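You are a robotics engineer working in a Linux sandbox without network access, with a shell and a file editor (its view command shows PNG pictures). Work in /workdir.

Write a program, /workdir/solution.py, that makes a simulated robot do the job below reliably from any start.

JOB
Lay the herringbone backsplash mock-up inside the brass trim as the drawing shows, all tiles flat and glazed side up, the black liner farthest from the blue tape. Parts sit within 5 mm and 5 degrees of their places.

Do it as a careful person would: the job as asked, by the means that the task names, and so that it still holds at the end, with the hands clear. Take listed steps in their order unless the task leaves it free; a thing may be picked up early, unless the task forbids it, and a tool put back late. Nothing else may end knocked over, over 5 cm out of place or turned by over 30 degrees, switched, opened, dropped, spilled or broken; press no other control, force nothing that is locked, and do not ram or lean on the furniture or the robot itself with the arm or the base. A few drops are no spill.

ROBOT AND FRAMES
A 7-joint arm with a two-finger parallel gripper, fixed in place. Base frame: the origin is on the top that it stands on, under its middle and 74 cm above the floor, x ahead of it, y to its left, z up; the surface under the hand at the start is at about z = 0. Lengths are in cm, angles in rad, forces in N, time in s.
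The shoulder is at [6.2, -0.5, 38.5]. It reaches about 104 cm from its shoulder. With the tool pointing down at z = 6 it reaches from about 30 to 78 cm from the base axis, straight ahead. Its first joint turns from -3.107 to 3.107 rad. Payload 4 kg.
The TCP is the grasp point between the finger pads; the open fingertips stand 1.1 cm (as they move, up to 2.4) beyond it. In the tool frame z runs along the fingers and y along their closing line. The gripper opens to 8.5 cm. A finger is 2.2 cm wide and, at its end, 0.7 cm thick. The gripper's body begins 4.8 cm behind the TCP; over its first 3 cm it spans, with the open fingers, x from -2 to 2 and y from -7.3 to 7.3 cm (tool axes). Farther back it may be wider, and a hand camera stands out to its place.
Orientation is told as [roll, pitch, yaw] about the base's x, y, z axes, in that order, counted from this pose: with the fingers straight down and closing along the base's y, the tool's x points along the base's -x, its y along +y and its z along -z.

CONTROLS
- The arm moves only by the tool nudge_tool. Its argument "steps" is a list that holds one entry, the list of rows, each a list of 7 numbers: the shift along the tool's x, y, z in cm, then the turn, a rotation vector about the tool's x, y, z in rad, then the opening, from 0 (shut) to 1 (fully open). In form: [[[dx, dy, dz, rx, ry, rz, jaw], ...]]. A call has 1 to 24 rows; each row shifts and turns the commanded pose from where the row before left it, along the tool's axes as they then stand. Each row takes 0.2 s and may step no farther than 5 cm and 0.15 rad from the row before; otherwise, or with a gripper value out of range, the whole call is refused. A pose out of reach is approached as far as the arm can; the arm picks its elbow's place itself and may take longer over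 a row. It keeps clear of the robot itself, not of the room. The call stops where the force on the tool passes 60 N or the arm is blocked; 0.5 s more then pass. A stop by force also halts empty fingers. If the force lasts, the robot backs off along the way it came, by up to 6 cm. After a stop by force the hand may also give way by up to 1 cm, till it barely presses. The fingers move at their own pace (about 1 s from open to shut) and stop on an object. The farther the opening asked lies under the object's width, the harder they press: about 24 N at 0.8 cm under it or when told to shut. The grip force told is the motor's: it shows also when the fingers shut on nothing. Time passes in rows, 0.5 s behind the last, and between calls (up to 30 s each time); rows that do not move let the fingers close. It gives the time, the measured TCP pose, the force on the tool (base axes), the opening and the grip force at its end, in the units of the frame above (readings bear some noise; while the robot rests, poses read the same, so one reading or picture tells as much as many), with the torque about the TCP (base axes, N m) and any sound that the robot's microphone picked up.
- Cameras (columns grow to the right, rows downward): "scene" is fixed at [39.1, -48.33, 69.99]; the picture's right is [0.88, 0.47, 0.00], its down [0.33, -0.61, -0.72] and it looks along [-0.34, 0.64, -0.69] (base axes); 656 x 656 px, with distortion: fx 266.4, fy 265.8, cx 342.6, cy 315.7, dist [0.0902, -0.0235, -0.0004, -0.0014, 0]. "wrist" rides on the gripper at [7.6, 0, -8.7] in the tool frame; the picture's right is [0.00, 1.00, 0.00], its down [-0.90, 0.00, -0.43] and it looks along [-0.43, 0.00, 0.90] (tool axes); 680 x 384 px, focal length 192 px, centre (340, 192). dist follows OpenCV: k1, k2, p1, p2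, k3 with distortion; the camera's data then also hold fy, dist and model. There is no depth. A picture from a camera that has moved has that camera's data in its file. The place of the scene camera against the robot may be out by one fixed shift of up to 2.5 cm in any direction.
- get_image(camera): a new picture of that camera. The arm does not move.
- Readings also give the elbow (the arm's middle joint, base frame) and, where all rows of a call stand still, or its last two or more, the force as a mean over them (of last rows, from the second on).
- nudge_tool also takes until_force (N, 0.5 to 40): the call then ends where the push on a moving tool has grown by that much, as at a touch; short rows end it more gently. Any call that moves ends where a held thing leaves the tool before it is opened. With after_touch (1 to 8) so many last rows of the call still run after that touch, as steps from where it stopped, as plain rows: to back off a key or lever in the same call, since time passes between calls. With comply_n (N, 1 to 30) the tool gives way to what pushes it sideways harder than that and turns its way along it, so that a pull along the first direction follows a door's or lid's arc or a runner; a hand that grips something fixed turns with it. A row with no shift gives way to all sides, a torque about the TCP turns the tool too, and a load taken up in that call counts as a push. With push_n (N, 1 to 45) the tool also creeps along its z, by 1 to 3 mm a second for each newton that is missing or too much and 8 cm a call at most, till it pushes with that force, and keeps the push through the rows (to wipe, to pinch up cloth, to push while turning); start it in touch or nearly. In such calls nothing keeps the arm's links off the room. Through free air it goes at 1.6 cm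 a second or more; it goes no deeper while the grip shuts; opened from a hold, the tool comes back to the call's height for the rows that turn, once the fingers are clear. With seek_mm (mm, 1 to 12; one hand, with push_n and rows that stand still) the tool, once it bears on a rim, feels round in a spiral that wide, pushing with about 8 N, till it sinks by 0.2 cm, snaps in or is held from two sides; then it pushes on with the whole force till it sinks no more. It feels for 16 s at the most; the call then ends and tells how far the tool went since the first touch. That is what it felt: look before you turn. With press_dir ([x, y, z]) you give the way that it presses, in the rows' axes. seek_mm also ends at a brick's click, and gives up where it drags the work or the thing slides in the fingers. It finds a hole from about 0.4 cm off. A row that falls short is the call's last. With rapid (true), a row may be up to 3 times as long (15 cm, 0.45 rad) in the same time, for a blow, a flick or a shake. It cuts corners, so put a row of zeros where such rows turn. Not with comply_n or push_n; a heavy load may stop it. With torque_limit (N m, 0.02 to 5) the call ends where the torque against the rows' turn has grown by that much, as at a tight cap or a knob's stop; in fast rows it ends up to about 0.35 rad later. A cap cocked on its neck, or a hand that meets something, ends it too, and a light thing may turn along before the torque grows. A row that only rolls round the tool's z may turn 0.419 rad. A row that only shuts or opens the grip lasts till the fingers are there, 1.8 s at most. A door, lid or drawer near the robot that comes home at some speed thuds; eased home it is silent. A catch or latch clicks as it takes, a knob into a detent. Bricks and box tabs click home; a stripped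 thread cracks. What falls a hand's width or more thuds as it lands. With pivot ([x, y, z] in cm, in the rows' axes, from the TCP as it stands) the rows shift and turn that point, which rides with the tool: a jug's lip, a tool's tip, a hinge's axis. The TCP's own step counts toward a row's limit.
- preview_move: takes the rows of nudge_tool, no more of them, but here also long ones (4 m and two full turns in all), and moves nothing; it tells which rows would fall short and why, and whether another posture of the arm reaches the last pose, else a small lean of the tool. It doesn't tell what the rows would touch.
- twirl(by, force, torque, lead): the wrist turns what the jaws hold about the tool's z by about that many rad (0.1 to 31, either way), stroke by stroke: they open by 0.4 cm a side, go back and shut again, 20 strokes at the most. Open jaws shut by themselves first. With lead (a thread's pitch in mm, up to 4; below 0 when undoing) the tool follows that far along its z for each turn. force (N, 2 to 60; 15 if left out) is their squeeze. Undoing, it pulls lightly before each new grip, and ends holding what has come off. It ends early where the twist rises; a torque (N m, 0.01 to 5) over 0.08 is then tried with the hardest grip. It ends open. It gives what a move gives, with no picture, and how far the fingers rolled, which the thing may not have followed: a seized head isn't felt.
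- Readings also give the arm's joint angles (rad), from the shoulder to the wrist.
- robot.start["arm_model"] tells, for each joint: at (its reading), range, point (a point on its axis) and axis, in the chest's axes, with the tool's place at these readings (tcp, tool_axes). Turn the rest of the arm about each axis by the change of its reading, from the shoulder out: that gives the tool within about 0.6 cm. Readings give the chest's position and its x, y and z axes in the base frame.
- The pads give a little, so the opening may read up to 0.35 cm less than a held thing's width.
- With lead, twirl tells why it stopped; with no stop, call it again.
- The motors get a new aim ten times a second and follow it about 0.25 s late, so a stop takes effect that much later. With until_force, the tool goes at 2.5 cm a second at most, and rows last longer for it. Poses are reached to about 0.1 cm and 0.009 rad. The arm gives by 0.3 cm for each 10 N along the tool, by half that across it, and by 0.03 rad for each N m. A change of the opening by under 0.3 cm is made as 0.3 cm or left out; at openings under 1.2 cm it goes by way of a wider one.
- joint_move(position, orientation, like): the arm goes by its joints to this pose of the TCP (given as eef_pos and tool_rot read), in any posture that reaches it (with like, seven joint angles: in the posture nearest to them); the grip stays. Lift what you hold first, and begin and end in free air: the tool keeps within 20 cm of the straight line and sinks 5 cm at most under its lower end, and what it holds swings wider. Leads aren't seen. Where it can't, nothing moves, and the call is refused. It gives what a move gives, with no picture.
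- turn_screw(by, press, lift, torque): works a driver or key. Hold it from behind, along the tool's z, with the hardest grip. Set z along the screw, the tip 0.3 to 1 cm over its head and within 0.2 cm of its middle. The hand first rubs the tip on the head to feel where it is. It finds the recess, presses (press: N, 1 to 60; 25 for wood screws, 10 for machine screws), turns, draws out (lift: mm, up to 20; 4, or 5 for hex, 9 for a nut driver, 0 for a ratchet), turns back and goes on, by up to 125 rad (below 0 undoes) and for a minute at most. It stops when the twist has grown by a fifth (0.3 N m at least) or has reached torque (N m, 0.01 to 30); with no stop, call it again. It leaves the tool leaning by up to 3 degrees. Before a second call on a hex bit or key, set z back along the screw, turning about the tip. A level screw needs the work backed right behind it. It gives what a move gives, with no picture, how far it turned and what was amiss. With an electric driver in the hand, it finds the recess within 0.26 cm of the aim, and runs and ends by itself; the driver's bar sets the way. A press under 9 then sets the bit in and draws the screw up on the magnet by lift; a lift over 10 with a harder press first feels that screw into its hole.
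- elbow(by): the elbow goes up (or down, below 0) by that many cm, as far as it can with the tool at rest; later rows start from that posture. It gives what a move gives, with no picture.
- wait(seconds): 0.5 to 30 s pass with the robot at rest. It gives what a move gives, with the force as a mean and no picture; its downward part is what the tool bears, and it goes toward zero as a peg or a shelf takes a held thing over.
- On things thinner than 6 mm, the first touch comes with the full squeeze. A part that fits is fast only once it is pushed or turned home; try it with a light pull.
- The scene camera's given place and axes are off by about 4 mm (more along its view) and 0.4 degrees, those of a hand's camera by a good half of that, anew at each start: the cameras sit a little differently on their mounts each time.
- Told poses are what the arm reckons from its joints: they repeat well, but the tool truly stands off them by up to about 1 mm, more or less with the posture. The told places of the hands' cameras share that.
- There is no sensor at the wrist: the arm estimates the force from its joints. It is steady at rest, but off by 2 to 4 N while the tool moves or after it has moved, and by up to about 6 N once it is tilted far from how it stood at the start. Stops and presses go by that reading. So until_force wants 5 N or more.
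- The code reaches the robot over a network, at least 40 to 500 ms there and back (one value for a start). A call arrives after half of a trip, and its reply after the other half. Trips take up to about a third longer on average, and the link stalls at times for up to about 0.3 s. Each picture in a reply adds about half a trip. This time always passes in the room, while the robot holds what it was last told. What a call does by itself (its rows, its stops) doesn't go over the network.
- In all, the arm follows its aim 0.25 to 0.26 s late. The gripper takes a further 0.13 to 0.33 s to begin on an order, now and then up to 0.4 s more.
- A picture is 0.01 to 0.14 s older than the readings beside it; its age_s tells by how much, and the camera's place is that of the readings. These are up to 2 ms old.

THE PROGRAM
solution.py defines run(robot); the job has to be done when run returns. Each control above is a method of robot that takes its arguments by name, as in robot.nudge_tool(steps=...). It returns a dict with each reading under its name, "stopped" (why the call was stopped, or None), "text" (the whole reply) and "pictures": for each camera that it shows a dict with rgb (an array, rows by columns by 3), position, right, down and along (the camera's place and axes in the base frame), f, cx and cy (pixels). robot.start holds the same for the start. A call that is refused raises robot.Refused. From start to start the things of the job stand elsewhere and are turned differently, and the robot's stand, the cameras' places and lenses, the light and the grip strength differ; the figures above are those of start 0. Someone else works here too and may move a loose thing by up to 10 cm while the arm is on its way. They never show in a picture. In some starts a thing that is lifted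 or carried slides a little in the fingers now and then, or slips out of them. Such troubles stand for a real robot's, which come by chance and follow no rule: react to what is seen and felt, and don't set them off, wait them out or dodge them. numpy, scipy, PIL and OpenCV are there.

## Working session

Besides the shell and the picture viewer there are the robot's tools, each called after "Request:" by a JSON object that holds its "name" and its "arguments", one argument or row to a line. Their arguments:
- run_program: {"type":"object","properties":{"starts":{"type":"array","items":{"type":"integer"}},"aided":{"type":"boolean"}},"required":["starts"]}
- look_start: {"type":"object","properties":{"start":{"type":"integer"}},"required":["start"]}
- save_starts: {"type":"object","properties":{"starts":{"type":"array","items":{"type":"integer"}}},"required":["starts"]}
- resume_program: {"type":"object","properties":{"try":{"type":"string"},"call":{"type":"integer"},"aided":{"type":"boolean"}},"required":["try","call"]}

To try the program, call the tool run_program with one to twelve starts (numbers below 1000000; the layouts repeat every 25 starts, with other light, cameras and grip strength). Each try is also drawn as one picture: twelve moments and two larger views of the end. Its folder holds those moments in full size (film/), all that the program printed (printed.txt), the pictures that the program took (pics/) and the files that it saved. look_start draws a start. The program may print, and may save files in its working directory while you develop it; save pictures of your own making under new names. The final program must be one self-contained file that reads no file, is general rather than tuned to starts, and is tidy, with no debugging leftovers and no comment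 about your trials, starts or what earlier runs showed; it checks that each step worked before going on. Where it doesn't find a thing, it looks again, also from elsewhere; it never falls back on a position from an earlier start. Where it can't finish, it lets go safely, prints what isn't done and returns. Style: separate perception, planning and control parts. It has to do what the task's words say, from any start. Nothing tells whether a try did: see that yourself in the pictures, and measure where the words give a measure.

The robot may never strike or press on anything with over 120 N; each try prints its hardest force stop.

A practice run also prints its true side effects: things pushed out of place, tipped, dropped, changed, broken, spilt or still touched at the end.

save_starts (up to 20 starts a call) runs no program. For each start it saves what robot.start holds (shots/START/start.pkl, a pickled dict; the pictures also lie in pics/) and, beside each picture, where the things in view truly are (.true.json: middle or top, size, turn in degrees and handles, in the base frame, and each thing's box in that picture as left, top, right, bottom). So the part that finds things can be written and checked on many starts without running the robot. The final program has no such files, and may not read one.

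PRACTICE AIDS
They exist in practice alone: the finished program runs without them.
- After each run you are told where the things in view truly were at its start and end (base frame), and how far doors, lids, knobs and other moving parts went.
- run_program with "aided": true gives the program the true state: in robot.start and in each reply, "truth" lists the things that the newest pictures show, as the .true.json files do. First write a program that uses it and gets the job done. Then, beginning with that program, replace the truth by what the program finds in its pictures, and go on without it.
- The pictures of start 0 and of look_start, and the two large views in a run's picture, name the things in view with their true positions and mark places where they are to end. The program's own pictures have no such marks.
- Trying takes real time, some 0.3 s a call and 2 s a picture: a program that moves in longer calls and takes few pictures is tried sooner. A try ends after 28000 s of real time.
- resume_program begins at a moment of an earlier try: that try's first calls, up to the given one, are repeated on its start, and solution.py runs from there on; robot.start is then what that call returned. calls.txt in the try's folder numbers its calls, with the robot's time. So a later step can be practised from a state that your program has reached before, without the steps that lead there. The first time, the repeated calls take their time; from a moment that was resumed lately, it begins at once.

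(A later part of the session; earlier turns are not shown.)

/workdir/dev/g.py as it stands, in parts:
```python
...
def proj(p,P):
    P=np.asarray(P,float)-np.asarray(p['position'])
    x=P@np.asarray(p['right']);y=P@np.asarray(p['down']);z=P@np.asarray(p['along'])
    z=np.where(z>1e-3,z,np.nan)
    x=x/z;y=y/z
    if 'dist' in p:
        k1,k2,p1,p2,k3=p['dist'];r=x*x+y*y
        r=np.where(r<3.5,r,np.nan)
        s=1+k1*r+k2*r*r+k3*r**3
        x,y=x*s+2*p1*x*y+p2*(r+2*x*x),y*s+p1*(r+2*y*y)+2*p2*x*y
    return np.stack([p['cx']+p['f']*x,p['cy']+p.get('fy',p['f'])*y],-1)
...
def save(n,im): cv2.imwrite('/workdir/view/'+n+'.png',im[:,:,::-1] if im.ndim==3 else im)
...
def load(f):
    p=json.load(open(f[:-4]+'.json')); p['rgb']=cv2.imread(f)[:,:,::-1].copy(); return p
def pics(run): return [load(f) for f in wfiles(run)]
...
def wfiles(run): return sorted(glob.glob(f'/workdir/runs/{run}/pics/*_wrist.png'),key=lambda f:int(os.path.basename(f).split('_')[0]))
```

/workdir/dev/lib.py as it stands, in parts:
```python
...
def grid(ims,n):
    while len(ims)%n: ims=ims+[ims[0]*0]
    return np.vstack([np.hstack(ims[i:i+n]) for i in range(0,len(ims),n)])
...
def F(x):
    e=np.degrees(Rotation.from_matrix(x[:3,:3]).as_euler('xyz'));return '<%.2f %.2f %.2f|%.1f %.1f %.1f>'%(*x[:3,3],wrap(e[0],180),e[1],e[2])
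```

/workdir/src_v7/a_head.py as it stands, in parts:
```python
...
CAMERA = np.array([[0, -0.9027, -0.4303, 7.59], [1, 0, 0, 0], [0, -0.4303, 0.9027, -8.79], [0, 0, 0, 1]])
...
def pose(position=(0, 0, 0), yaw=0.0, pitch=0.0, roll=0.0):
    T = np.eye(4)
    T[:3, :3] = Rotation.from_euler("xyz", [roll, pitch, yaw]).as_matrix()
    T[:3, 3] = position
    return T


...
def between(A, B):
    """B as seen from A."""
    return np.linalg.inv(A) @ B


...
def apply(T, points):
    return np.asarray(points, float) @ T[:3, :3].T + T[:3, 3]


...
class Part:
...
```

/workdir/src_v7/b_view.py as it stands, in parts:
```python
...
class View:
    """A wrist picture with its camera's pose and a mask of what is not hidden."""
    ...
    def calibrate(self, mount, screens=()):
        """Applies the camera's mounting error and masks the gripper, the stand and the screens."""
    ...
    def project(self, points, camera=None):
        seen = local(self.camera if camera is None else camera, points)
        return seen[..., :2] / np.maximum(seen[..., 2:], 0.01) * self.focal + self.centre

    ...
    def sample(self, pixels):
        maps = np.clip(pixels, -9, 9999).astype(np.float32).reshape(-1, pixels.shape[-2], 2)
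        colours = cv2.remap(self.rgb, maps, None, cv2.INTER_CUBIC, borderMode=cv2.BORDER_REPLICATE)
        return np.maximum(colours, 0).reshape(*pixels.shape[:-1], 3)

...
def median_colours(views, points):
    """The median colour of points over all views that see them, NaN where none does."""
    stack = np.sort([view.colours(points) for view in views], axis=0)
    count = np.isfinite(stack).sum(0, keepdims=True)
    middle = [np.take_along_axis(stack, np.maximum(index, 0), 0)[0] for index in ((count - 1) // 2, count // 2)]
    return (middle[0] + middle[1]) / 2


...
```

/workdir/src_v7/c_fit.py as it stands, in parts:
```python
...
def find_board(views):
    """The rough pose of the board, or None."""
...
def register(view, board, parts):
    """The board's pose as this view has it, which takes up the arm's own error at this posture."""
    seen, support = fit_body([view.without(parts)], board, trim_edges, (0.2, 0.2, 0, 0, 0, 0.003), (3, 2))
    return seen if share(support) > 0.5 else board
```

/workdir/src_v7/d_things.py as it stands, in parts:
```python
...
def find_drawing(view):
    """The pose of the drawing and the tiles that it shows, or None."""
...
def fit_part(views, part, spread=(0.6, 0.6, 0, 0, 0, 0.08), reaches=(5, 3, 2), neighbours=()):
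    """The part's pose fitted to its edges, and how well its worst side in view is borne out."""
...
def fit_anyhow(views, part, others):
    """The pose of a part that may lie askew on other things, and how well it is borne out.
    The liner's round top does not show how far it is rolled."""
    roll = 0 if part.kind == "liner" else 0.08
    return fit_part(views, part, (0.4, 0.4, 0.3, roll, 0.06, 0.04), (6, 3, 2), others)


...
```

View /workdir/runs/041_start607/film.png

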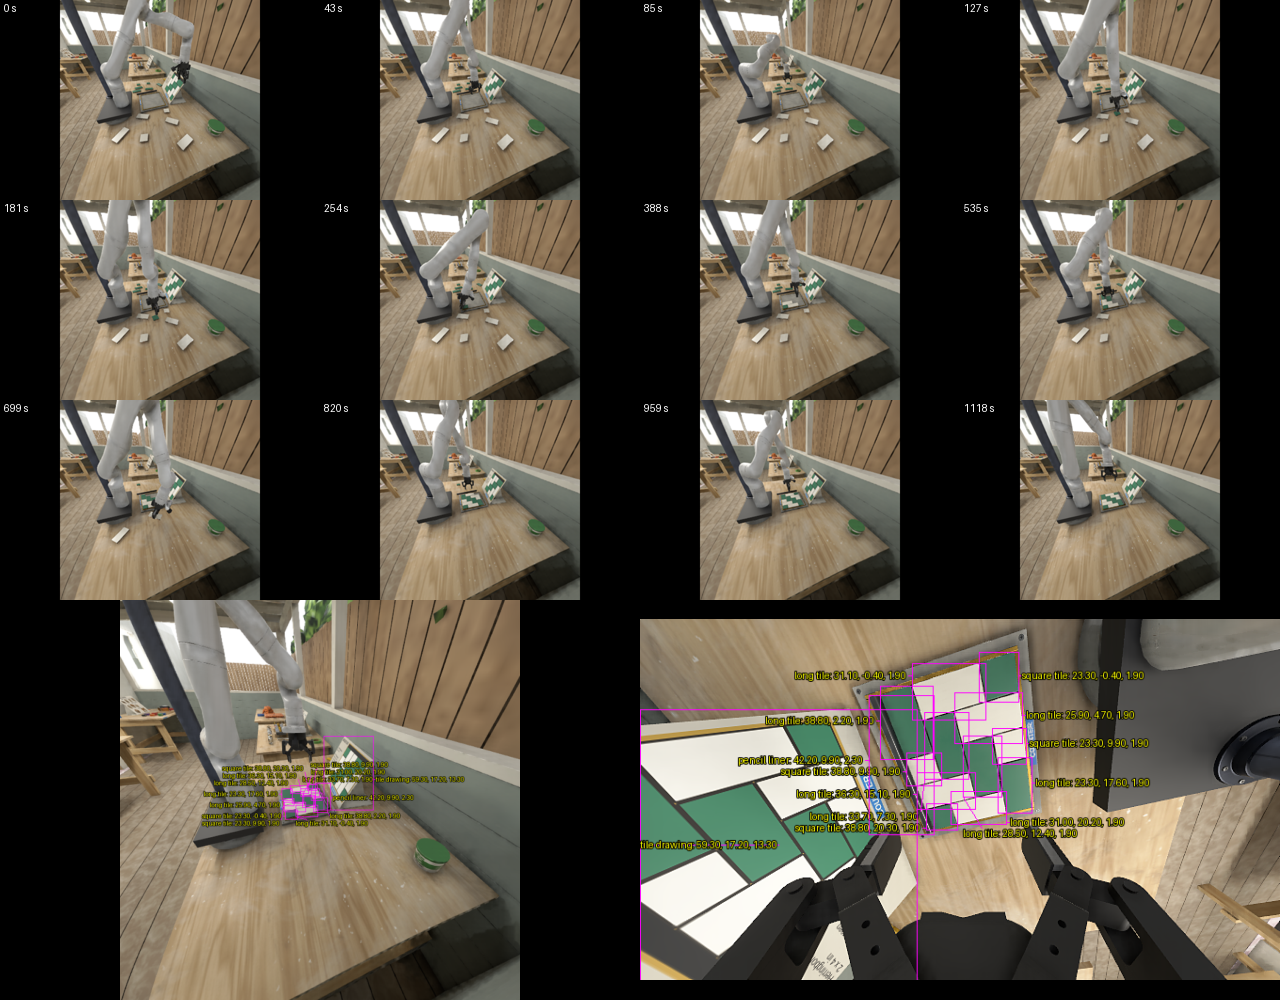

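Request:
{"name": "run_program", "arguments": {
  "starts": [700,702,704,706,708,710,712,714,717,719,722,723]
}}

```text
start 700: the program ran to its end; ended at 756 s after 562 calls; force stops 0; side effects: none; picture: runs/042_start700/film.png
truly, at the start (base frame, cm): long tile middle [13.5, 39.8, 0.6], turned 23.0 degrees; long tile middle [26.3, 53.5, 0.6], turned -2.0 degrees; long tile middle [35.5, 46.0, 0.6], turned 3.0 degrees; long tile middle [52.5, 47.5, 0.6], turned -92.0 degrees; long tile middle [17.4, -0.2, 0.6], turned 5.0 degrees; long tile middle [25.7, -11.9, 0.6], turned -24.0 degrees; long tile middle [45.1, 0.2, 0.6], turned -155.0 degrees; long tile middle [44.9, -11.0, 0.6], turned -20.0 degrees; square tile middle [36.0, 65.9, 0.6], turned 114.0 degrees; square tile middle [16.6, 65.3, 0.6], turned 22.0 degrees; square tile middle [11.2, -21.7, 0.6], turned 67.0 degrees; square tile middle [23.6, -28.3, 0.6], turned 157.0 degrees; pencil liner middle [34.1, 39.0, 1.0], turned -7.0 degrees
truly, at the end (base frame, cm): long tile middle [28.5, 22.4, 1.9], turned 90.0 degrees; long tile middle [33.6, 17.3, 1.9], turned 90.0 degrees; long tile middle [23.3, 27.8, 1.9], turned 90.0 degrees; long tile middle [38.8, 12.2, 1.9], turned -90.0 degrees; long tile middle [36.2, 25.1, 1.9], turned 0.0 degrees; long tile middle [31.0, 30.2, 1.9], turned 0.0 degrees; long tile middle [31.1, 9.6, 1.9], turned 180.0 degrees; long tile middle [25.9, 14.7, 1.9], turned 0.0 degrees; square tile middle [38.8, 30.3, 1.9], turned 90.0 degrees; square tile middle [23.3, 9.6, 1.9], turned 0.0 degrees; square tile middle [38.8, 19.9, 1.9], turned -180.0 degrees; square tile middle [23.3, 20.0, 1.9], turned -90.0 degrees; pencil liner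 middle [42.2, 20.0, 2.3], turned 90.0 degrees; tile drawing middle [66.6, 14.1, 13.3], turned -92.0 degrees

start 702: the program ran to its end; ended at 857 s after 590 calls; force stops 0; side effects: none; picture: runs/042_start702/film.png
truly, at the start (base frame, cm): long tile middle [32.8, 12.8, 0.6], turned 127.0 degrees; long tile middle [52.7, 9.4, 0.6], turned 34.0 degrees; long tile middle [44.8, -1.5, 0.6], turned -18.0 degrees; long tile middle [61.2, -4.3, 0.6], turned 45.0 degrees; long tile middle [4.4, -22.6, 0.6], turned -45.0 degrees; long tile middle [-11.2, -26.2, 0.6], turned -61.0 degrees; long tile middle [15.1, -38.7, 0.6], turned 32.0 degrees; long tile middle [7.3, -50.7, 0.6], turned 147.0 degrees; square tile middle [40.2, 19.9, 0.6], turned 5.0 degrees; square tile middle [41.4, 31.2, 0.6], turned -10.0 degrees; square tile middle [-16.5, -47.5, 0.6], turned 128.0 degrees; square tile middle [-3.4, -44.2, 0.6], turned -71.0 degrees; pencil liner middle [32.9, -1.7, 1.0], turned -40.0 degrees; tile drawing middle [42.9, -46.9, 13.3], turned -130.0 degrees; filler spreader middle [83.8, -10.5, 0.8], turned -115.0 degrees
truly, at the end (base frame, cm): long tile middle [25.4, -14.9, 1.9], turned -135.0 degrees; long tile middle [25.4, -29.4, 1.9], turned -135.0 degrees; long tile middle [25.5, -7.5, 1.9], turned 45.0 degrees; long tile middle [25.4, -22.2, 1.9], turned -135.0 degrees; long tile middle [32.7, -11.2, 1.9], turned -45.0 degrees; long tile middle [32.8, -18.5, 1.9], turned -45.0 degrees; long tile middle [18.1, -25.8, 1.9], turned 135.0 degrees; long tile middle [18.1, -18.5, 1.9], turned 135.0 degrees; square tile middle [12.6, -20.3, 1.9], turned -135.0 degrees; square tile middle [38.2, -16.6, 1.9], turned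 -135.0 degrees; square tile middle [31.0, -24.0, 1.9], turned -135.0 degrees; square tile middle [20.0, -13.0, 1.9], turned -135.0 degrees; pencil liner middle [33.4, -26.4, 2.3], turned 45.0 degrees; tile drawing middle [42.9, -46.9, 13.3], turned -130.0 degrees

start 704: the program ran to its end; ended at 956 s after 672 calls; force stops 0; side effects: none; picture: runs/042_start704/film.png
truly, at the start (base frame, cm): long tile middle [37.4, 4.1, 0.6], turned -46.0 degrees; long tile middle [28.5, 18.7, 0.6], turned -167.0 degrees; long tile middle [46.5, -5.1, 0.6], turned -51.0 degrees; long tile middle [61.6, -12.1, 0.6], turned -22.0 degrees; long tile middle [-23.3, -41.8, 0.6], turned 24.0 degrees; long tile middle [-2.7, -34.0, 0.6], turned -63.0 degrees; long tile middle [13.3, -47.2, 0.6], turned 100.0 degrees; long tile middle [2.0, -50.2, 0.6], turned 132.0 degrees; square tile middle [53.0, 5.4, 0.6], turned 40.0 degrees; square tile middle [46.4, 24.4, 0.6], turned 155.0 degrees; square tile middle [-10.1, -45.2, 0.6], turned 165.0 degrees; square tile middle [4.8, -65.3, 0.6], turned -176.0 degrees; pencil liner middle [36.4, -10.6, 1.0], turned -42.0 degrees; filler spreader middle [80.3, -14.1, 0.8], turned -115.0 degrees
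truly, at the end (base frame, cm): long tile middle [22.1, -18.3, 1.9], turned -135.0 degrees; long tile middle [22.1, -32.9, 1.9], turned 45.0 degrees; long tile middle [22.0, -10.9, 1.9], turned 45.0 degrees; long tile middle [22.0, -25.7, 1.9], turned -135.0 degrees; long tile middle [14.8, -29.4, 1.9], turned 135.0 degrees; long tile middle [14.8, -21.9, 1.9], turned -45.0 degrees; long tile middle [29.3, -14.6, 1.9], turned 135.0 degrees; long tile middle [29.4, -22.0, 1.9], turned 135.0 degrees; square tile middle [9.4, -23.8, 1.9], turned -135.0 degrees; square tile middle [34.8, -20.1, 1.9], turned 45.0 degrees; square tile middle [16.6, -16.4, 1.9], turned -135.0 degrees; square tile middle [27.6, -27.4, 1.9], turned -135.0 degrees; pencil liner middle [30.0, -30.0, 2.3], turned -135.0 degrees; tile drawing middle [47.4, -38.4, 13.3], turned -139.0 degrees

start 706: the program ran to its end; ended at 950 s after 633 calls; force stops 0; side effects: none; picture: runs/042_start706/film.png
truly, at the start (base frame, cm): long tile middle [43.1, 19.0, 0.6], turned 22.0 degrees; long tile middle [56.0, 22.3, 0.6], turned -49.0 degrees; long tile middle [75.7, 16.7, 0.6], turned -39.0 degrees; long tile middle [73.6, 4.0, 0.6], turned -173.0 degrees; long tile middle [27.1, -49.8, 0.6], turned -171.0 degrees; long tile middle [10.4, -19.1, 0.6], turned -48.0 degrees; long tile middle [22.9, -24.6, 0.6], turned -129.0 degrees; long tile middle [16.5, -41.6, 0.6], turned -1.0 degrees; square tile middle [50.8, 40.1, 0.6], turned -18.0 degrees; square tile middle [67.7, 40.0, 0.6], turned 147.0 degrees; square tile middle [-8.8, -34.6, 0.6], turned 67.0 degrees; square tile middle [2.6, -34.7, 0.6], turned -153.0 degrees; pencil liner middle [60.1, 1.6,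 1.0], turned -32.0 degrees
truly, at the end (base frame, cm): long tile middle [36.0, 3.0, 1.9], turned 45.0 degrees; long tile middle [36.1, -4.2, 1.9], turned 45.0 degrees; long tile middle [36.1, -18.9, 1.9], turned 45.0 degrees; long tile middle [36.1, -11.6, 1.9], turned -135.0 degrees; long tile middle [43.4, -7.9, 1.9], turned 135.0 degrees; long tile middle [43.4, -0.5, 1.9], turned -45.0 degrees; long tile middle [28.7, -15.2, 1.9], turned -45.0 degrees; long tile middle [28.7, -7.9, 1.9], turned -45.0 degrees; square tile middle [23.2, -9.7, 1.9], turned -45.0 degrees; square tile middle [48.8, -6.0, 1.9], turned 45.0 degrees; square tile middle [41.6, -13.4, 1.9], turned 135.0 degrees; square tile middle [30.6, -2.5, 1.9], turned -45.0 degrees; pencil liner middle [44.0, -15.8, 2.3], turned 45.0 degrees; tile drawing middle [56.8, -36.7, 13.3], turned -139.0 degrees

start 708: the program ran to its end; ended at 1326 s after 759 calls; force stops 0; side effects: none; picture: runs/042_start708/film.png
truly, at the start (base frame, cm): long tile middle [16.0, 24.5, 0.6], turned 12.0 degrees; long tile middle [11.9, 35.0, 0.6], turned 180.0 degrees; long tile middle [38.4, 25.7, 0.6], turned 157.0 degrees; long tile middle [22.8, 52.6, 0.6], turned -91.0 degrees; long tile middle [11.8, -20.4, 0.6], turned 26.0 degrees; long tile middle [29.1, -53.3, 0.6], turned -102.0 degrees; long tile middle [30.4, -21.2, 0.6], turned 30.0 degrees; long tile middle [26.7, -38.2, 0.6], turned 53.0 degrees; square tile middle [42.0, 43.4, 0.6], turned 147.0 degrees; square tile middle [28.4, 35.7, 0.6], turned -19.0 degrees; square tile middle [9.3, -40.5, 0.6], turned 120.0 degrees; square tile middle [41.1, -34.2, 0.6], turned 103.0 degrees; pencil liner middle [25.4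, 17.6, 1.0], turned -4.0 degrees; tile drawing middle [57.6, 12.1, 13.3], turned -90.0 degrees
truly, at the end (base frame, cm): long tile middle [28.5, 2.7, 1.9], turned -90.0 degrees; long tile middle [33.7, -2.4, 1.9], turned 90.0 degrees; long tile middle [23.3, 7.9, 1.9], turned -90.0 degrees; long tile middle [38.9, -7.7, 1.9], turned 90.0 degrees; long tile middle [31.1, -10.2, 1.9], turned 180.0 degrees; long tile middle [36.3, 5.3, 1.9], turned 0.0 degrees; long tile middle [31.0, 10.5, 1.9], turned 0.0 degrees; long tile middle [25.9, -5.0, 1.9], turned -180.0 degrees; square tile middle [38.8, 10.4, 1.9], turned 90.0 degrees; square tile middle [23.3, -10.2, 1.9], turned 179.0 degrees; square tile middle [38.9, 0.1, 1.9], turned -180.0 degrees; square tile middle [23.3, 0.1, 1.9], turned -180.0 degrees; pencil liner middle [42.3, 0.1, 2.3], turned -90.0 degrees; tile drawing middle [57.6, 12.1, 13.3], turned -90.0 degrees

start 710: the program ran to its end; ended at 950 s after 542 calls; force stops 0; side effects: none; picture: runs/042_start710/film.png
truly, at the start (base frame, cm): long tile middle [30.4, -2.7, 0.6], turned -49.0 degrees; long tile middle [37.7, 4.4, 0.6], turned -47.0 degrees; long tile middle [57.7, -11.6, 0.6], turned -159.0 degrees; long tile middle [45.9, -7.1, 0.6], turned 11.0 degrees; long tile middle [-0.6, -34.3, 0.6], turned -52.0 degrees; long tile middle [-5.6, -40.3, 0.6], turned 134.0 degrees; long tile middle [7.6, -47.5, 0.6], turned -23.0 degrees; long tile middle [4.4, -64.0, 0.6], turned 71.0 degrees; square tile middle [15.1, 14.2, 0.6], turned -65.0 degrees; square tile middle [57.8, 3.4, 0.6], turned 71.0 degrees; square tile middle [-6.7, -59.7, 0.6], turned -174.0 degrees; square tile middle [-9.7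, -50.3, 0.6], turned -169.0 degrees; pencil liner middle [29.9, -11.5, 1.0], turned -41.0 degrees; tile drawing middle [45.7, -42.3, 13.3], turned -121.0 degrees
truly, at the end (base frame, cm): long tile middle [18.5, -14.5, 1.9], turned -135.0 degrees; long tile middle [18.5, -29.1, 1.9], turned -135.0 degrees; long tile middle [18.5, -36.6, 1.9], turned 45.0 degrees; long tile middle [18.6, -21.8, 1.9], turned -135.0 degrees; long tile middle [25.8, -18.1, 1.9], turned -45.0 degrees; long tile middle [25.9, -25.6, 1.9], turned 135.0 degrees; long tile middle [11.3, -25.5, 1.9], turned -45.0 degrees; long tile middle [11.3, -32.8, 1.9], turned 135.0 degrees; square tile middle [31.2, -23.6, 1.9], turned -135.0 degrees; square tile middle [5.8, -27.4, 1.9], turned -45.0 degrees; square tile middle [24.0, -31.0, 1.9], turned -134.0 degrees; square tile middle [13.1, -20.0, 1.9], turned -135.0 degrees; pencil liner middle [26.4, -33.5, 2.3], turned -135.0 degrees; tile drawing middle [45.7, -42.3, 13.3], turned -121.0 degrees

start 712: the program ran to its end; ended at 1017 s after 610 calls; force stops 0; side effects: none; picture: runs/042_start712/film.png
truly, at the start (base frame, cm): long tile middle [30.0, 10.7, 0.6], turned 131.0 degrees; long tile middle [67.8, 0.0, 0.6], turned 63.0 degrees; long tile middle [44.0, 0.5, 0.6], turned -16.0 degrees; long tile middle [46.9, 23.2, 0.6], turned 41.0 degrees; long tile middle [2.1, -29.3, 0.6], turned -55.0 degrees; long tile middle [-6.9, -35.1, 0.6], turned -26.0 degrees; long tile middle [11.3, -43.8, 0.6], turned -136.0 degrees; long tile middle [11.7, -60.0, 0.6], turned -42.0 degrees; square tile middle [34.3, 19.4, 0.6], turned 150.0 degrees; square tile middle [49.7, 13.7, 0.6], turned -97.0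 degrees; square tile middle [-13.1, -49.5, 0.6], turned 14.0 degrees; square tile middle [1.6, -48.7, 0.6], turned -104.0 degrees; pencil liner middle [33.3, -7.9, 1.0], turned -36.0 degrees
truly, at the end (base frame, cm): long tile middle [22.1, -18.2, 1.9], turned 45.0 degrees; long tile middle [22.1, -25.5, 1.9], turned -135.0 degrees; long tile middle [22.1, -11.0, 1.9], turned 45.0 degrees; long tile middle [22.0, -32.9, 1.9], turned -135.0 degrees; long tile middle [29.4, -21.9, 1.9], turned -45.0 degrees; long tile middle [14.8, -21.9, 1.9], turned -45.0 degrees; long tile middle [29.4, -14.6, 1.9], turned -45.0 degrees; long tile middle [14.7, -29.2, 1.9], turned -45.0 degrees; square tile middle [9.3, -23.7, 1.9], turned -45.0 degrees; square tile middle [34.9, -20.1, 1.9], turned -135.0 degrees; square tile middle [27.4, -27.4, 1.9], turned 45.0 degrees; square tile middle [16.6, -16.4, 1.9], turned -45.0 degrees; pencil liner middle [30.0, -30.0, 2.3], turned -135.0 degrees; tile drawing middle [38.4, -46.9, 13.3], turned -135.0 degrees

start 714: the program ran to its end; ended at 1212 s after 777 calls; force stops 0; side effects: none; picture: runs/042_start714/film.png
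truly, at the start (base frame, cm): long tile middle [22.2, 70.5, 0.6], turned -1.0 degrees; long tile middle [4.7, 44.4, 0.6], turned -11.0 degrees; long tile middle [33.5, 39.6, 0.6], turned 0.0 degrees; long tile middle [40.9, 52.9, 0.6], turned -25.0 degrees; long tile middle [17.6, -28.0, 0.6], turned 66.0 degrees; long tile middle [17.8, -16.5, 0.6], turned -5.0 degrees; long tile middle [32.9, -7.2, 0.6], turned -85.0 degrees; long tile middle [42.3, -22.0, 0.6], turned 39.0 degrees; square tile middle [27.9, 49.1, 0.6], turned 103.0 degrees; square tile middle [9.6, 30.4, 0.6], turned -134.0 degrees; square tile middle [4.6, -15.2, 0.6], turned 62.0 degrees; square tile middle [21.0, -7.5, 0.6], turned -146.0 degrees; pencil liner middle [30.0, 32.1, 1.0], turned -6.0 degrees; tile drawing middle [57.6, 25.0, 13.3], turned -86.0 degrees
truly, at the end (base frame, cm): long tile middle [33.9, 7.1, 1.9], turned 90.0 degrees; long tile middle [23.5, 17.6, 1.9], turned -90.0 degrees; long tile middle [18.4, 22.7, 1.9], turned 90.0 degrees; long tile middle [28.7, 12.3, 1.9], turned 90.0 degrees; long tile middle [31.2, 20.0, 1.9], turned -180.0 degrees; long tile middle [26.1, 25.4, 1.9], turned 0.0 degrees; long tile middle [26.1, 4.5, 1.9], turned 0.0 degrees; long tile middle [21.0, 9.7, 1.9], turned 0.0 degrees; square tile middle [33.9, 25.2, 1.9], turned 0.0 degrees; square tile middle [18.3, 4.6, 1.9], turned -180.0 degrees; square tile middle [33.8, 14.9, 1.9], turned -90.0 degrees; square tile middle [18.4, 14.9, 1.9], turned 0.0 degrees; pencil liner middle [37.3, 15.0, 2.3], turned -90.0 degrees; tile drawing middle [57.6, 25.0, 13.3], turned -86.0 degrees

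start 717: the program ran to its end; ended at 1406 s after 835 calls; force stops 0; side effects: none; picture: runs/042_start717/film.png
truly, at the start (base frame, cm): long tile middle [62.3, 7.1, 0.6], turned -155.0 degrees; long tile middle [39.3, 5.1, 0.6], turned -76.0 degrees; long tile middle [40.0, -10.2, 0.6], turned -34.0 degrees; long tile middle [51.2, -5.2, 0.6], turned -123.0 degrees; long tile middle [-30.7, -44.7, 0.6], turned -102.0 degrees; long tile middle [-12.4, -32.9, 0.6], turned 10.0 degrees; long tile middle [3.4, -40.3, 0.6], turned -55.0 degrees; long tile middle [-5.6, -47.5, 0.6], turned -4.0 degrees; square tile middle [51.5, 20.1, 0.6], turned 87.0 degrees; square tile middle [33.6, 16.6, 0.6], turned -137.0 degrees; square tile middle [-23.5, -57.0, 0.6], turned -49.0 degrees; square tile middle [0.4, -63.5, 0.6], turned -47.0 degrees; pencil liner middle [28.4, -9.5, 1.0], turned -53.0 degrees; tile drawing middle [34.4, -44.3, 13.3], turned -137.0 degrees
truly, at the end (base frame, cm): long tile middle [15.0, -33.0, 1.9], turned 45.0 degrees; long tile middle [15.0, -18.2, 1.9], turned 45.0 degrees; long tile middle [15.0, -10.9, 1.9], turned -135.0 degrees; long tile middle [15.0, -25.5, 1.9], turned 45.0 degrees; long tile middle [7.7, -29.2, 1.9], turned -45.0 degrees; long tile middle [7.7, -21.9, 1.9], turned 135.0 degrees; long tile middle [22.3, -14.5, 1.9], turned -45.0 degrees; long tile middle [22.3, -21.9, 1.9], turned 135.0 degrees; square tile middle [27.7, -20.1, 1.9], turned -45.0 degrees; square tile middle [2.3, -23.7, 1.9], turned 45.0 degrees; square tile middle [20.4, -27.4, 1.9], turned 45.0 degrees; square tile middle [9.5, -16.4, 1.9], turned 45.0 degrees; pencil liner middle [23.0, -30.0, 2.3], turned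 -135.0 degrees; tile drawing middle [34.4, -44.3, 13.3], turned -137.0 degrees

start 719: the program ran to its end; ended at 818 s after 545 calls; force stops 0; side effects: none; picture: runs/042_start719/film.png
truly, at the start (base frame, cm): long tile middle [58.2, 14.3, 0.6], turned -28.0 degrees; long tile middle [51.2, 24.5, 0.6], turned -129.0 degrees; long tile middle [69.6, 7.1, 0.6], turned 161.0 degrees; long tile middle [68.9, 25.1, 0.6], turned 49.0 degrees; long tile middle [-12.0, -31.9, 0.6], turned -137.0 degrees; long tile middle [17.0, -19.4, 0.6], turned 127.0 degrees; long tile middle [28.6, -32.8, 0.6], turned -13.0 degrees; long tile middle [24.4, -45.8, 0.6], turned 5.0 degrees; square tile middle [61.2, 34.3, 0.6], turned 62.0 degrees; square tile middle [78.8, 21.3, 0.6], turned -27.0 degrees; square tile middle [-5.6, -23.2, 0.6], turned -28.0 degrees; square tile middle [11.6, -30.8, 0.6], turned -48.0 degrees; pencil liner middle [44.8, 9.4, 1.0], turned -38.0 degrees
truly, at the end (base frame, cm): long tile middle [36.0, 3.1, 1.9], turned 45.0 degrees; long tile middle [36.1, -4.2, 1.9], turned -135.0 degrees; long tile middle [36.1, -11.6, 1.9], turned -135.0 degrees; long tile middle [36.1, -18.9, 1.9], turned 45.0 degrees; long tile middle [43.3, -7.9, 1.9], turned -45.0 degrees; long tile middle [43.4, -0.5, 1.9], turned 135.0 degrees; long tile middle [28.7, -15.2, 1.9], turned -45.0 degrees; long tile middle [28.8, -7.9, 1.9], turned -45.0 degrees; square tile middle [23.3, -9.7, 1.9], turned 45.0 degrees; square tile middle [48.9, -6.0, 1.9], turned -45.0 degrees; square tile middle [41.6, -13.4, 1.9], turned 45.0 degrees; square tile middle [30.6, -2.4, 1.9], turned 45.0 degrees; pencil liner middle [44.0, -15.8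, 2.3], turned 45.0 degrees; tile drawing middle [58.4, -28.5, 13.3], turned -138.0 degrees

start 722: the program ran to its end; ended at 789 s after 552 calls; force stops 0; side effects: none; picture: runs/042_start722/film.png
truly, at the start (base frame, cm): long tile middle [33.2, 55.8, 0.6], turned 157.0 degrees; long tile middle [3.9, 30.7, 0.6], turned -39.0 degrees; long tile middle [44.8, 21.3, 0.6], turned 4.0 degrees; long tile middle [41.5, 42.3, 0.6], turned 45.0 degrees; long tile middle [17.0, -22.9, 0.6], turned 13.0 degrees; long tile middle [25.5, -33.4, 0.6], turned -12.0 degrees; long tile middle [46.9, -23.1, 0.6], turned -102.0 degrees; long tile middle [42.9, -37.3, 0.6], turned -176.0 degrees; square tile middle [19.0, 31.4, 0.6], turned 167.0 degrees; square tile middle [19.0, 51.8, 0.6], turned -88.0 degrees; square tile middle [29.6, -18.0, 0.6], turned 179.0 degrees; square tile middle [12.1, -45.9, 0.6], turned -131.0 degrees; pencil liner middle [21.5, 18.1, 1.0], turned 16.0 degrees
truly, at the end (base frame, cm): long tile middle [38.9, -7.8, 1.9], turned 90.0 degrees; long tile middle [28.5, 2.6, 1.9], turned -90.0 degrees; long tile middle [23.3, 7.7, 1.9], turned 90.0 degrees; long tile middle [33.7, -2.7, 1.9], turned -90.0 degrees; long tile middle [31.1, -10.4, 1.9], turned 0.0 degrees; long tile middle [36.3, 5.1, 1.9], turned 0.0 degrees; long tile middle [25.9, -5.2, 1.9], turned 0.0 degrees; long tile middle [31.0, 10.3, 1.9], turned 180.0 degrees; square tile middle [23.4, -10.3, 1.9], turned 0.0 degrees; square tile middle [38.8, 10.3, 1.9], turned 180.0 degrees; square tile middle [23.3, 0.0, 1.9], turned 0.0 degrees; square tile middle [38.9, -0.1, 1.9], turned -90.0 degrees; pencil liner middle [42.3, 0.1, 2.3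], turned -90.0 degrees; tile drawing middle [63.5, 4.7, 13.3], turned -85.0 degrees

start 723: the program ran to its end; ended at 1256 s after 843 calls; force stops 0; side effects: none; picture: runs/042_start723/film.png
truly, at the start (base frame, cm): long tile middle [22.9, 26.7, 0.6], turned -1.0 degrees; long tile middle [9.5, 24.7, 0.6], turned 133.0 degrees; long tile middle [40.2, 25.4, 0.6], turned 14.0 degrees; long tile middle [43.1, 38.9, 0.6], turned 102.0 degrees; long tile middle [16.1, -19.7, 0.6], turned 16.0 degrees; long tile middle [22.4, -51.2, 0.6], turned -5.0 degrees; long tile middle [41.6, -45.0, 0.6], turned -153.0 degrees; long tile middle [42.8, -23.2, 0.6], turned -100.0 degrees; square tile middle [14.3, 34.9, 0.6], turned -104.0 degrees; square tile middle [32.8, 35.1, 0.6], turned -147.0 degrees; square tile middle [14.8, -39.6, 0.6], turned 144.0 degrees; square tile middle [32.8, -21.4, 0.6], turned -7.0 degrees; pencil liner middle [32.0, 19.2, 1.0], turned 0.0 degrees; filler tub middle [67.0, -50.0, 3.7], turned -90.0 degrees; tile drawing middle [64.5, 4.5, 13.3], turned -94.0 degrees
truly, at the end (base frame, cm): long tile middle [28.5, 2.4, 1.9], turned 90.0 degrees; long tile middle [38.8, -7.8, 1.9], turned -90.0 degrees; long tile middle [23.3, 7.7, 1.9], turned 90.0 degrees; long tile middle [33.7, -2.7, 1.9], turned -90.0 degrees; long tile middle [31.0, 10.2, 1.9], turned 0.0 degrees; long tile middle [36.2, 5.1, 1.9], turned 0.0 degrees; long tile middle [26.0, -5.3, 1.9], turned -180.0 degrees; long tile middle [31.1, -10.4, 1.9], turned 0.0 degrees; square tile middle [38.8, 10.3, 1.9], turned 180.0 degrees; square tile middle [23.4, -10.4, 1.9], turned 90.0 degrees; square tile middle [38.8, -0.1, 1.9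], turned -180.0 degrees; square tile middle [23.3, -0.2, 1.9], turned 90.0 degrees; pencil liner middle [42.2, 0.0, 2.3], turned 90.0 degrees; tile drawing middle [64.5, 4.5, 13.3], turned -94.0 degrees
```

```bash
cd /workdir && ls runs/042_start700 && head -5 runs/042_start700/calls.txt | cut -c1-200 && for d in runs/042*; do echo "$d printed: $(cat $d/printed.txt) left: $(grep -c 'left the tool' $d/calls.txt)"; done; grep -c 'left the tool' runs/041_start607/calls.txt; cat dev/lib.py | head -40
```

```text
calls.txt
film
film.png
pics
printed.txt
solution.py
1 1.2 s nudge_tool
2 7.1 s joint_move
3 7.2 s get_image
4 9.3 s joint_move
5 9.4 s get_image
runs/042_start700 printed:  left: 0
runs/042_start702 printed:  left: 0
runs/042_start704 printed:  left: 0
runs/042_start706 printed:  left: 0
runs/042_start708 printed:  left: 0
runs/042_start710 printed:  left: 0
runs/042_start712 printed:  left: 0
runs/042_start714 printed:  left: 0
runs/042_start717 printed:  left: 0
runs/042_start719 printed:  left: 0
runs/042_start722 printed:  left: 0
runs/042_start723 printed:  left: 0
0
import glob,sys,time
from g import *
for _f in sorted(glob.glob('/workdir/src/[a-y]_*.py')): exec(compile(open(_f).read(),_f,'exec'))
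S12=[101,102,103,105,106,110,113,114,117,119,122,124]
def survey(s): return [View(p,8.5) for p in pics(f'009_start{s}')[1:]]
def outline(T,size): return apply(T,np.array([(1,1,0),(1,-1,0),(-1,-1,0),(-1,1,0)])*np.r_[size[0]/2,size[1]/2,0])
def draw(v,items,scale=1):
    im=cv2.resize(v.rgb,None,fx=scale,fy=scale,interpolation=cv2.INTER_CUBIC).clip(0,255).astype(np.uint8)
    for T,size,col in items:
        P=outline(T,size)
        if (local(v.camera,P)[:,2]>1).all(): cv2.polylines(im,[(((v.project(P)+.5)*scale-.5)*16).round().astype(np.int32)],True,col,1,cv2.LINE_AA,4)
    return im
def grid(ims,n):
    while len(ims)%n: ims=ims+[ims[0]*0]
    return np.vstack([np.hstack(ims[i:i+n]) for i in range(0,len(ims),n)])
def runviews(run):
    """{pic number: (View, info)} of a traced run, and the truth by pic number."""
    info,truth=pickle.load(open(f'/workdir/runs/{run}/views.pkl','rb'));P=pics(run)
    return {i['n']:(View(P[i['n']],i['opening'],i['mount'],i['screens']),i) for i in info if i['n']<len(P)},truth
def F(x):
    e=np.degrees(Rotation.from_matrix(x[:3,:3]).as_euler('xyz'));return '<%.2f %.2f %.2f|%.1f %.1f %.1f>'%(*x[:3,3],wrap(e[0],180),e[1],e[2])
```

```bash
cd /workdir/dev && cat g.py | head -20; cat > fin.py <<'EOF'
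# for untraced runs: slips inferred from the sequence of picture poses, and drawing vs finished board
from lib import *
import json,os
def tools(run):
    out=[]
    for f in wfiles(run):
        j=json.load(open(f.replace('.png','.json')));T=pose(j['position']);T[:3,:3]=np.array([j['right'],j['down'],j['along']]).T
        out.append(T@np.linalg.inv(CAMERA))
    return out
ims=[]
for d in sorted(glob.glob('/workdir/runs/'+sys.argv[1]+'*')):
    run=os.path.basename(d);T=tools(run);picks=[];slips=[]
    for i in range(1,len(T)-1):
        if T[i][2,3]<6.5 and np.linalg.norm(T[i][:3,3]-T[i-1][:3,3])<0.25:
            picks.append(i)
            j=i+1
            if T[j][2,3]>13: slips.append(i)
    print(run,'picks',len(picks),'slips',len(slips),slips)
    if 'pic' in sys.argv:
        P=pics(run);vs=[View(p,8.5) for p in P[:14]];last=[View(p,8.5) for p in P[-4:]]
        first=[v for v in vs if v.tool[2,3]>36 and v is not vs[0]][:6];board=find_board(first);board,mount,_=calibrate(first,board)
        for v in vs+last: v.calibrate(mount)
        a=np.arange(-16,16,0.1);X,Y=np.meshgrid(a,-a[20:-20])
        b=np.nan_to_num(median_colours(last,apply(board,np.stack([X,Y,X*0+1.2],-1)))).clip(0,255).astype(np.uint8)
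        for v in vs[6:]:
            f=find_drawing(v)
            if f: break
        dr=v.sample(v.project(apply(f[0],np.stack([X*1.15,Y*1.15-1.5,X*0],-1)))).clip(0,255).astype(np.uint8)
        im=np.hstack([dr,b]);cv2.putText(im,run[-3:],(3,14),0,.5,(255,0,0),2);ims.append(cv2.resize(im,None,fx=.7,fy=.7,interpolation=cv2.INTER_AREA))
if ims: save('a',grid(ims,3))
EOF
python3 fin.py 041; for d in ../runs/041*; do echo -n "$(grep -cE '^!(fetch|set_aside).*slipped' $d/log.txt) "; done; echo; python3 fin.py 042 pic
```

```text
import numpy as np,cv2,pickle,json
def proj(p,P):
    P=np.asarray(P,float)-np.asarray(p['position'])
    x=P@np.asarray(p['right']);y=P@np.asarray(p['down']);z=P@np.asarray(p['along'])
    z=np.where(z>1e-3,z,np.nan)
    x=x/z;y=y/z
    if 'dist' in p:
        k1,k2,p1,p2,k3=p['dist'];r=x*x+y*y
        r=np.where(r<3.5,r,np.nan)
        s=1+k1*r+k2*r*r+k3*r**3
        x,y=x*s+2*p1*x*y+p2*(r+2*x*x),y*s+p1*(r+2*y*y)+2*p2*x*y
    return np.stack([p['cx']+p['f']*x,p['cy']+p.get('fy',p['f'])*y],-1)
def top(p,c,half,res,z):
    n=int(2*half/res);a=(np.arange(n)+.5)*res-half
    X,Y=np.meshgrid(c[0]-a,c[1]-a,indexing='ij')
    uv=np.nan_to_num(proj(p,np.stack([X,Y,X*0+z],-1)),nan=-100).astype(np.float32)
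    return cv2.remap(p['rgb'],uv[...,0],uv[...,1],cv2.INTER_CUBIC)
def start(s): return pickle.load(open(f'/workdir/shots/{s}/start.pkl','rb'))
def save(n,im): cv2.imwrite('/workdir/view/'+n+'.png',im[:,:,::-1] if im.ndim==3 else im)
import glob,os
041_start600 picks 19 slips 2 [89, 143]
041_start601 picks 21 slips 2 [58, 95]
041_start603 picks 16 slips 1 [25]
041_start604 picks 13 slips 0 []
041_start605 picks 15 slips 0 []
041_start606 picks 15 slips 0 []
041_start607 picks 20 slips 4 [20, 26, 158, 179]
041_start609 picks 14 slips 0 []
041_start610 picks 14 slips 0 []
041_start611 picks 14 slips 0 []
041_start617 picks 13 slips 0 []
041_start624 picks 14 slips 0 []
2 2 1 0 0 0 4 0 0 0 0 0 
042_start700 picks 17 slips 0 []
042_start702 picks 15 slips 0 []
042_start704 picks 18 slips 4 [47, 73, 140, 160]
042_start706 picks 19 slips 3 [14, 55, 103]
042_start708 picks 21 slips 5 [14, 20, 45, 55, 98]
042_start710 picks 14 slips 0 []
042_start712 picks 15 slips 1 [107]
042_start714 picks 21 slips 3 [109, 124, 180]
042_start717 picks 22 slips 5 [14, 59, 93, 130, 196]
042_start719 picks 15 slips 0 []
042_start722 picks 13 slips 0 []
042_start723 picks 17 slips 0 []
```

View /workdir/view/a.png

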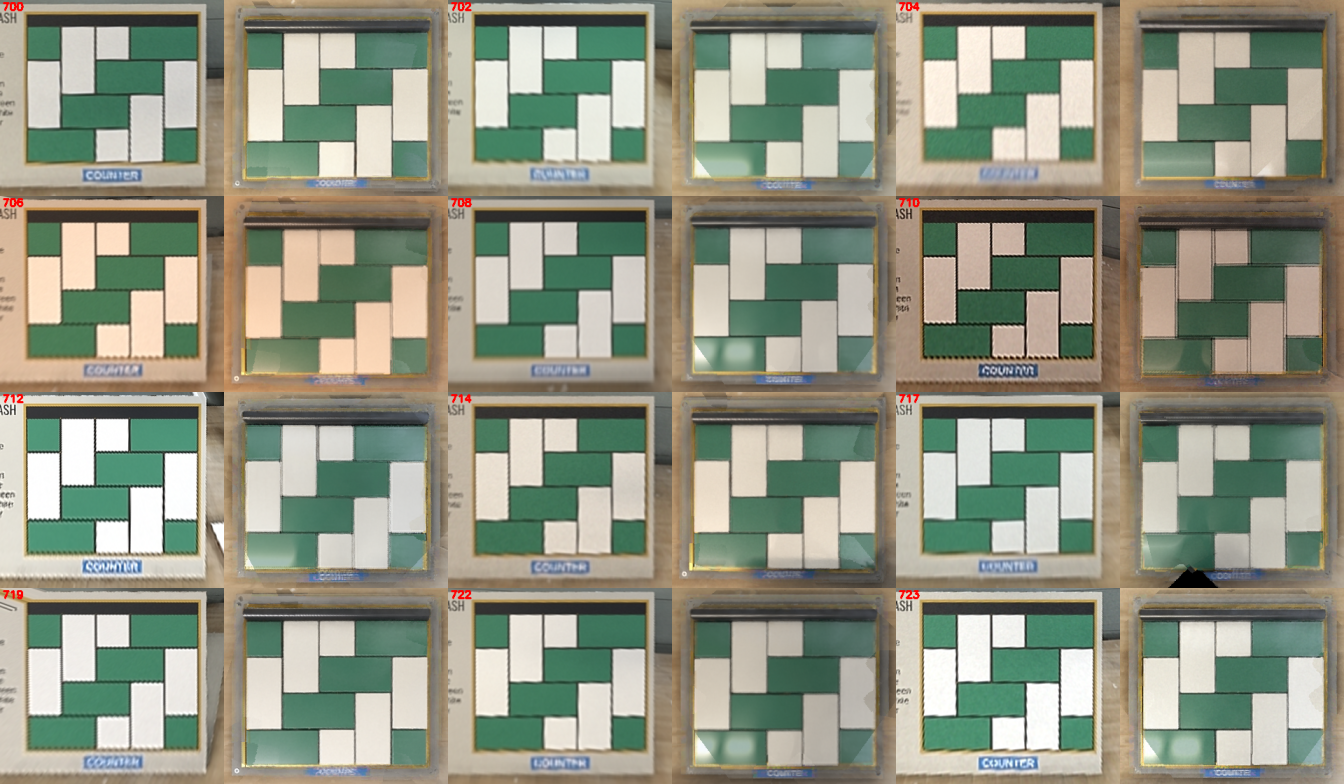

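```bash
cd /workdir/dev && cat > err.py <<'EOF'
import numpy as np,sys
# order: 4 green long, 4 white long, 2 green square, 2 white square, liner ; board frame (u along tape, v away from it)
GL=[(7.8,-8.65),(2.6,-3.45),(-2.6,1.75),(-7.8,6.95)];WL=[(10.4,-0.85),(5.2,4.35),(-5.2,-6.05),(-10.4,-0.85)]
GS=[(-10.4,-8.65),(10.4,6.95)];WS=[(0,-8.65),(0,6.95)]
groups=[GL]*4+[WL]*4+[GS]*2+[WS]*2+[[(0,10.4)]]
for line in sys.stdin:
    if not line.strip(): continue
    s,a,*xy=line.split();a=np.radians(float(a));P=np.array(xy,float).reshape(-1,2)
    v=P@(np.cos(a),np.sin(a));u=P@(-np.sin(a),np.cos(a))
    cu=5*round(u[-1]/5);cv=2+5*round((v[-1]-10.4-2)/5)
    e=[min(np.hypot(ui-cu-g[0],vi-cv-g[1]) for g in G) for ui,vi,G in zip(u,v,groups)]
    print(s,'board',cv,cu,'max err %.2f mean %.2f'%(max(e),np.mean(e)))
EOF
python3 err.py <<'EOF'
700 0 28.5 22.4 33.6 17.3 23.3 27.8 38.8 12.2 36.2 25.1 31.0 30.2 31.1 9.6 25.9 14.7 38.8 30.3 23.3 9.6 38.8 19.9 23.3 20.0 42.2 20.0
702 -45 25.4 -14.9 25.4 -29.4 25.5 -7.5 25.4 -22.2 32.7 -11.2 32.8 -18.5 18.1 -25.8 18.1 -18.5 12.6 -20.3 38.2 -16.6 31.0 -24.0 20.0 -13.0 33.4 -26.4
704 -45 22.1 -18.3 22.1 -32.9 22.0 -10.9 22.0 -25.7 14.8 -29.4 14.8 -21.9 29.3 -14.6 29.4 -22.0 9.4 -23.8 34.8 -20.1 16.6 -16.4 27.6 -27.4 30.0 -30.0
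706 -45 36.0 3.0 36.1 -4.2 36.1 -18.9 36.1 -11.6 43.4 -7.9 43.4 -0.5 28.7 -15.2 28.7 -7.9 23.2 -9.7 48.8 -6.0 41.6 -13.4 30.6 -2.5 44.0 -15.8
708 0 28.5 2.7 33.7 -2.4 23.3 7.9 38.9 -7.7 31.1 -10.2 36.3 5.3 31.0 10.5 25.9 -5.0 38.8 10.4 23.3 -10.2 38.9 0.1 23.3 0.1 42.3 0.1
710 -45 18.5 -14.5 18.5 -29.1 18.5 -36.6 18.6 -21.8 25.8 -18.1 25.9 -25.6 11.3 -25.5 11.3 -32.8 31.2 -23.6 5.8 -27.4 24.0 -31.0 13.1 -20.0 26.4 -33.5
712 -45 22.1 -18.2 22.1 -25.5 22.1 -11.0 22.0 -32.9 29.4 -21.9 14.8 -21.9 29.4 -14.6 14.7 -29.2 9.3 -23.7 34.9 -20.1 27.4 -27.4 16.6 -16.4 30.0 -30.0
714 0 33.9 7.1 23.5 17.6 18.4 22.7 28.7 12.3 31.2 20.0 26.1 25.4 26.1 4.5 21.0 9.7 33.9 25.2 18.3 4.6 33.8 14.9 18.4 14.9 37.3 15.0
717 -45 15.0 -33.0 15.0 -18.2 15.0 -10.9 15.0 -25.5 7.7 -29.2 7.7 -21.9 22.3 -14.5 22.3 -21.9 27.7 -20.1 2.3 -23.7 20.4 -27.4 9.5 -16.4 23.0 -30.0
719 -45 36.0 3.1 36.1 -4.2 36.1 -11.6 36.1 -18.9 43.3 -7.9 43.4 -0.5 28.7 -15.2 28.8 -7.9 23.3 -9.7 48.9 -6.0 41.6 -13.4 30.6 -2.4 44.0 -15.8
722 0 38.9 -7.8 28.5 2.6 23.3 7.7 33.7 -2.7 31.1 -10.4 36.3 5.1 25.9 -5.2 31.0 10.3 23.4 -10.3 38.8 10.3 23.3 0.0 38.9 -0.1 42.3 0.1
723 0 28.5 2.4 38.8 -7.8 23.3 7.7 33.7 -2.7 31.0 10.2 36.2 5.1 26.0 -5.3 31.1 -10.4 38.8 10.3 23.4 -10.4 38.8 -0.1 23.3 -0.2 42.2 0.0
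EOF
cat > seq.py <<'EOF'
from lib import *
import json
run=sys.argv[1];s=[]
for i,f in enumerate(wfiles(run)):
    j=json.load(open(f.replace('.png','.json')));T=pose(j['position']);T[:3,:3]=np.array([j['right'],j['down'],j['along']]).T
    T=T@np.linalg.inv(CAMERA)
    if T[2,3]<8.5 or T[2,3]>13: s.append('%d:%.0f,%.0f,%.1f'%(i,*T[:3,3]))
print(' '.join(s))
EOF
python3 seq.py 042_start723
```

```text
700 board 32 20 max err 0.25 mean 0.14
702 board 32 5 max err 0.24 mean 0.14
704 board 32 0 max err 0.25 mean 0.12
706 board 32 20 max err 0.24 mean 0.13
708 board 32 0 max err 0.21 mean 0.15
710 board 32 -5 max err 0.20 mean 0.12
712 board 32 0 max err 0.22 mean 0.14
714 board 27 15 max err 0.25 mean 0.12
717 board 27 -5 max err 0.27 mean 0.15
719 board 32 20 max err 0.22 mean 0.10
722 board 32 0 max err 0.18 mean 0.10
723 board 32 0 max err 0.25 mean 0.15
0:55,-25,26.0 1:28,-39,38.0 2:22,-29,38.0 3:39,0,38.0 4:51,0,38.0 5:28,39,38.0 6:22,29,38.0 7:40,0,39.3 8:34,0,17.0 9:34,0,17.0 10:33,0,3.7 12:33,35,4.4 13:33,35,2.4 14:33,35,2.4 15:29,-9,5.6 16:29,-9,3.9 19:33,-10,6.6 22:23,-6,6.6 26:43,-23,4.3 27:43,-23,2.4 28:43,-23,2.4 29:31,-10,5.7 30:31,-10,3.9 34:41,-45,4.3 35:41,-45,2.3 36:41,-45,2.4 37:31,-4,5.6 38:31,-4,4.5 41:37,-5,6.3 44:26,-1,6.1 48:32,-21,4.4 49:33,-21,2.3 50:33,-21,2.3 51:31,1,5.5 52:31,1,3.9 55:35,1,6.5 58:24,5,6.5 62:40,25,4.3 63:40,25,2.3 64:40,25,2.4 65:30,8,5.6 66:30,8,4.5 69:34,8,6.3 72:24,4,6.8 75:28,1,6.4 78:33,8,5.9 81:24,4,6.6 84:28,1,6.4 87:33,8,5.9 90:24,4,6.6 93:28,1,6.5 96:33,8,5.9 99:24,4,6.5 102:28,1,6.5 105:33,8,5.9 109:27,8,5.7 110:27,8,3.7 111:27,8,3.8 112:34,27,4.6 113:34,0,17.0 114:34,0,17.0 115:34,0,17.0 116:34,0,17.0 118:34,27,4.4 119:34,27,2.3 120:34,27,2.4 121:30,8,5.6 122:30,8,4.5 125:34,8,6.0 129:23,27,4.3 130:23,27,2.4 131:23,27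,2.4 132:31,3,5.7 133:31,3,3.9 136:35,3,5.9 139:28,10,6.4 143:43,39,4.3 144:43,39,2.4 145:43,39,2.4 146:34,-2,5.7 147:34,-2,4.6 151:7,28,4.5 152:7,28,2.5 153:7,28,2.6 154:4,34,4.5 156:4,30,4.4 157:4,30,2.4 158:4,30,2.4 159:39,-7,5.7 160:39,-7,4.6 164:15,-40,4.4 165:15,-39,2.5 166:15,-39,2.5 167:39,1,5.7 168:39,1,4.7 172:22,-51,4.4 173:22,-51,2.3 174:22,-51,2.4 175:37,6,5.7 176:37,6,4.6 179:36,10,5.8 183:17,-19,4.4 184:16,-20,2.5 185:16,-20,2.5 186:26,-27,4.5 188:26,-26,4.4 189:26,-26,2.4 190:26,-26,2.4 191:32,11,5.7 192:32,11,4.6 195:31,15,6.4 199:14,35,4.3 200:14,35,2.3 201:14,35,2.3 202:39,11,5.6 203:39,11,4.6 206:43,10,7.0 211:35,19,5.1 212:34,19,3.2 213:34,19,3.3 214:43,3,6.5 215:43,3,5.3 218:42,-9,5.7 219:42,9,5.7 220:34,0,17.0 221:34,0,17.0 222:34,0,17.0 223:34,0,17.0
```

```bash
cd /workdir/dev && cat > t50.py <<'EOF'
from lib import *
run='042_start723';P=pics(run);V={i:View(P[i],8.5) for i in [1,2,3,4,5,6,8,9,59,60,67,68,70,71]}
first=[V[i] for i in (1,2,3,4,5,6,8,9)];board=find_board(first[:6]);board,mount,_=calibrate(first,board);board,mount,_=calibrate(first,board)
for v in V.values(): v.calibrate(mount)
ims=[]
a=np.arange(-16,6,0.05);X,Y=np.meshgrid(a,np.arange(3,-14,-0.05))
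for i in (67,68,70,71):
    v=V[i];ims.append(v.sample(v.project(apply(board,np.stack([X,Y,X*0+1.2],-1)))).clip(0,255).astype(np.uint8))
save('a',grid(ims,2))
for i in (67,68): print(F(V[i].tool))
for pair in ((67,68),):
    t=Part('long','green',board@pose((-7.75,-2.5,1.2)));s=Part('square','white',board@pose((0,-8.65,1.2)))
    vs=[V[i] for i in pair]
    for v in vs: v.camera=board@between(register(v,board,[t,s]),v.camera)
    for p in (t,s):
        T,su=fit_part(vs,p);print(F(between(board,T)),su)
        T,su=fit_anyhow(vs,p,[]);print(F(between(board,T)),su)
EOF
python3 t50.py
```

```text
<29.86 6.91 11.43|-0.1 -0.3 90.1>
<41.81 6.84 11.44|-0.0 -0.3 90.1>
<-7.72 -2.10 1.20|0.0 0.0 0.1> 0.6678571428571428
<-7.72 -2.14 1.30|4.2 1.1 -0.1> 0.9778571428571428
<-0.04 -8.71 1.20|0.0 0.0 -0.0> 0.7368990384615384
<0.05 -8.81 1.08|-0.5 0.4 -0.1> 0.8667067307692308
```

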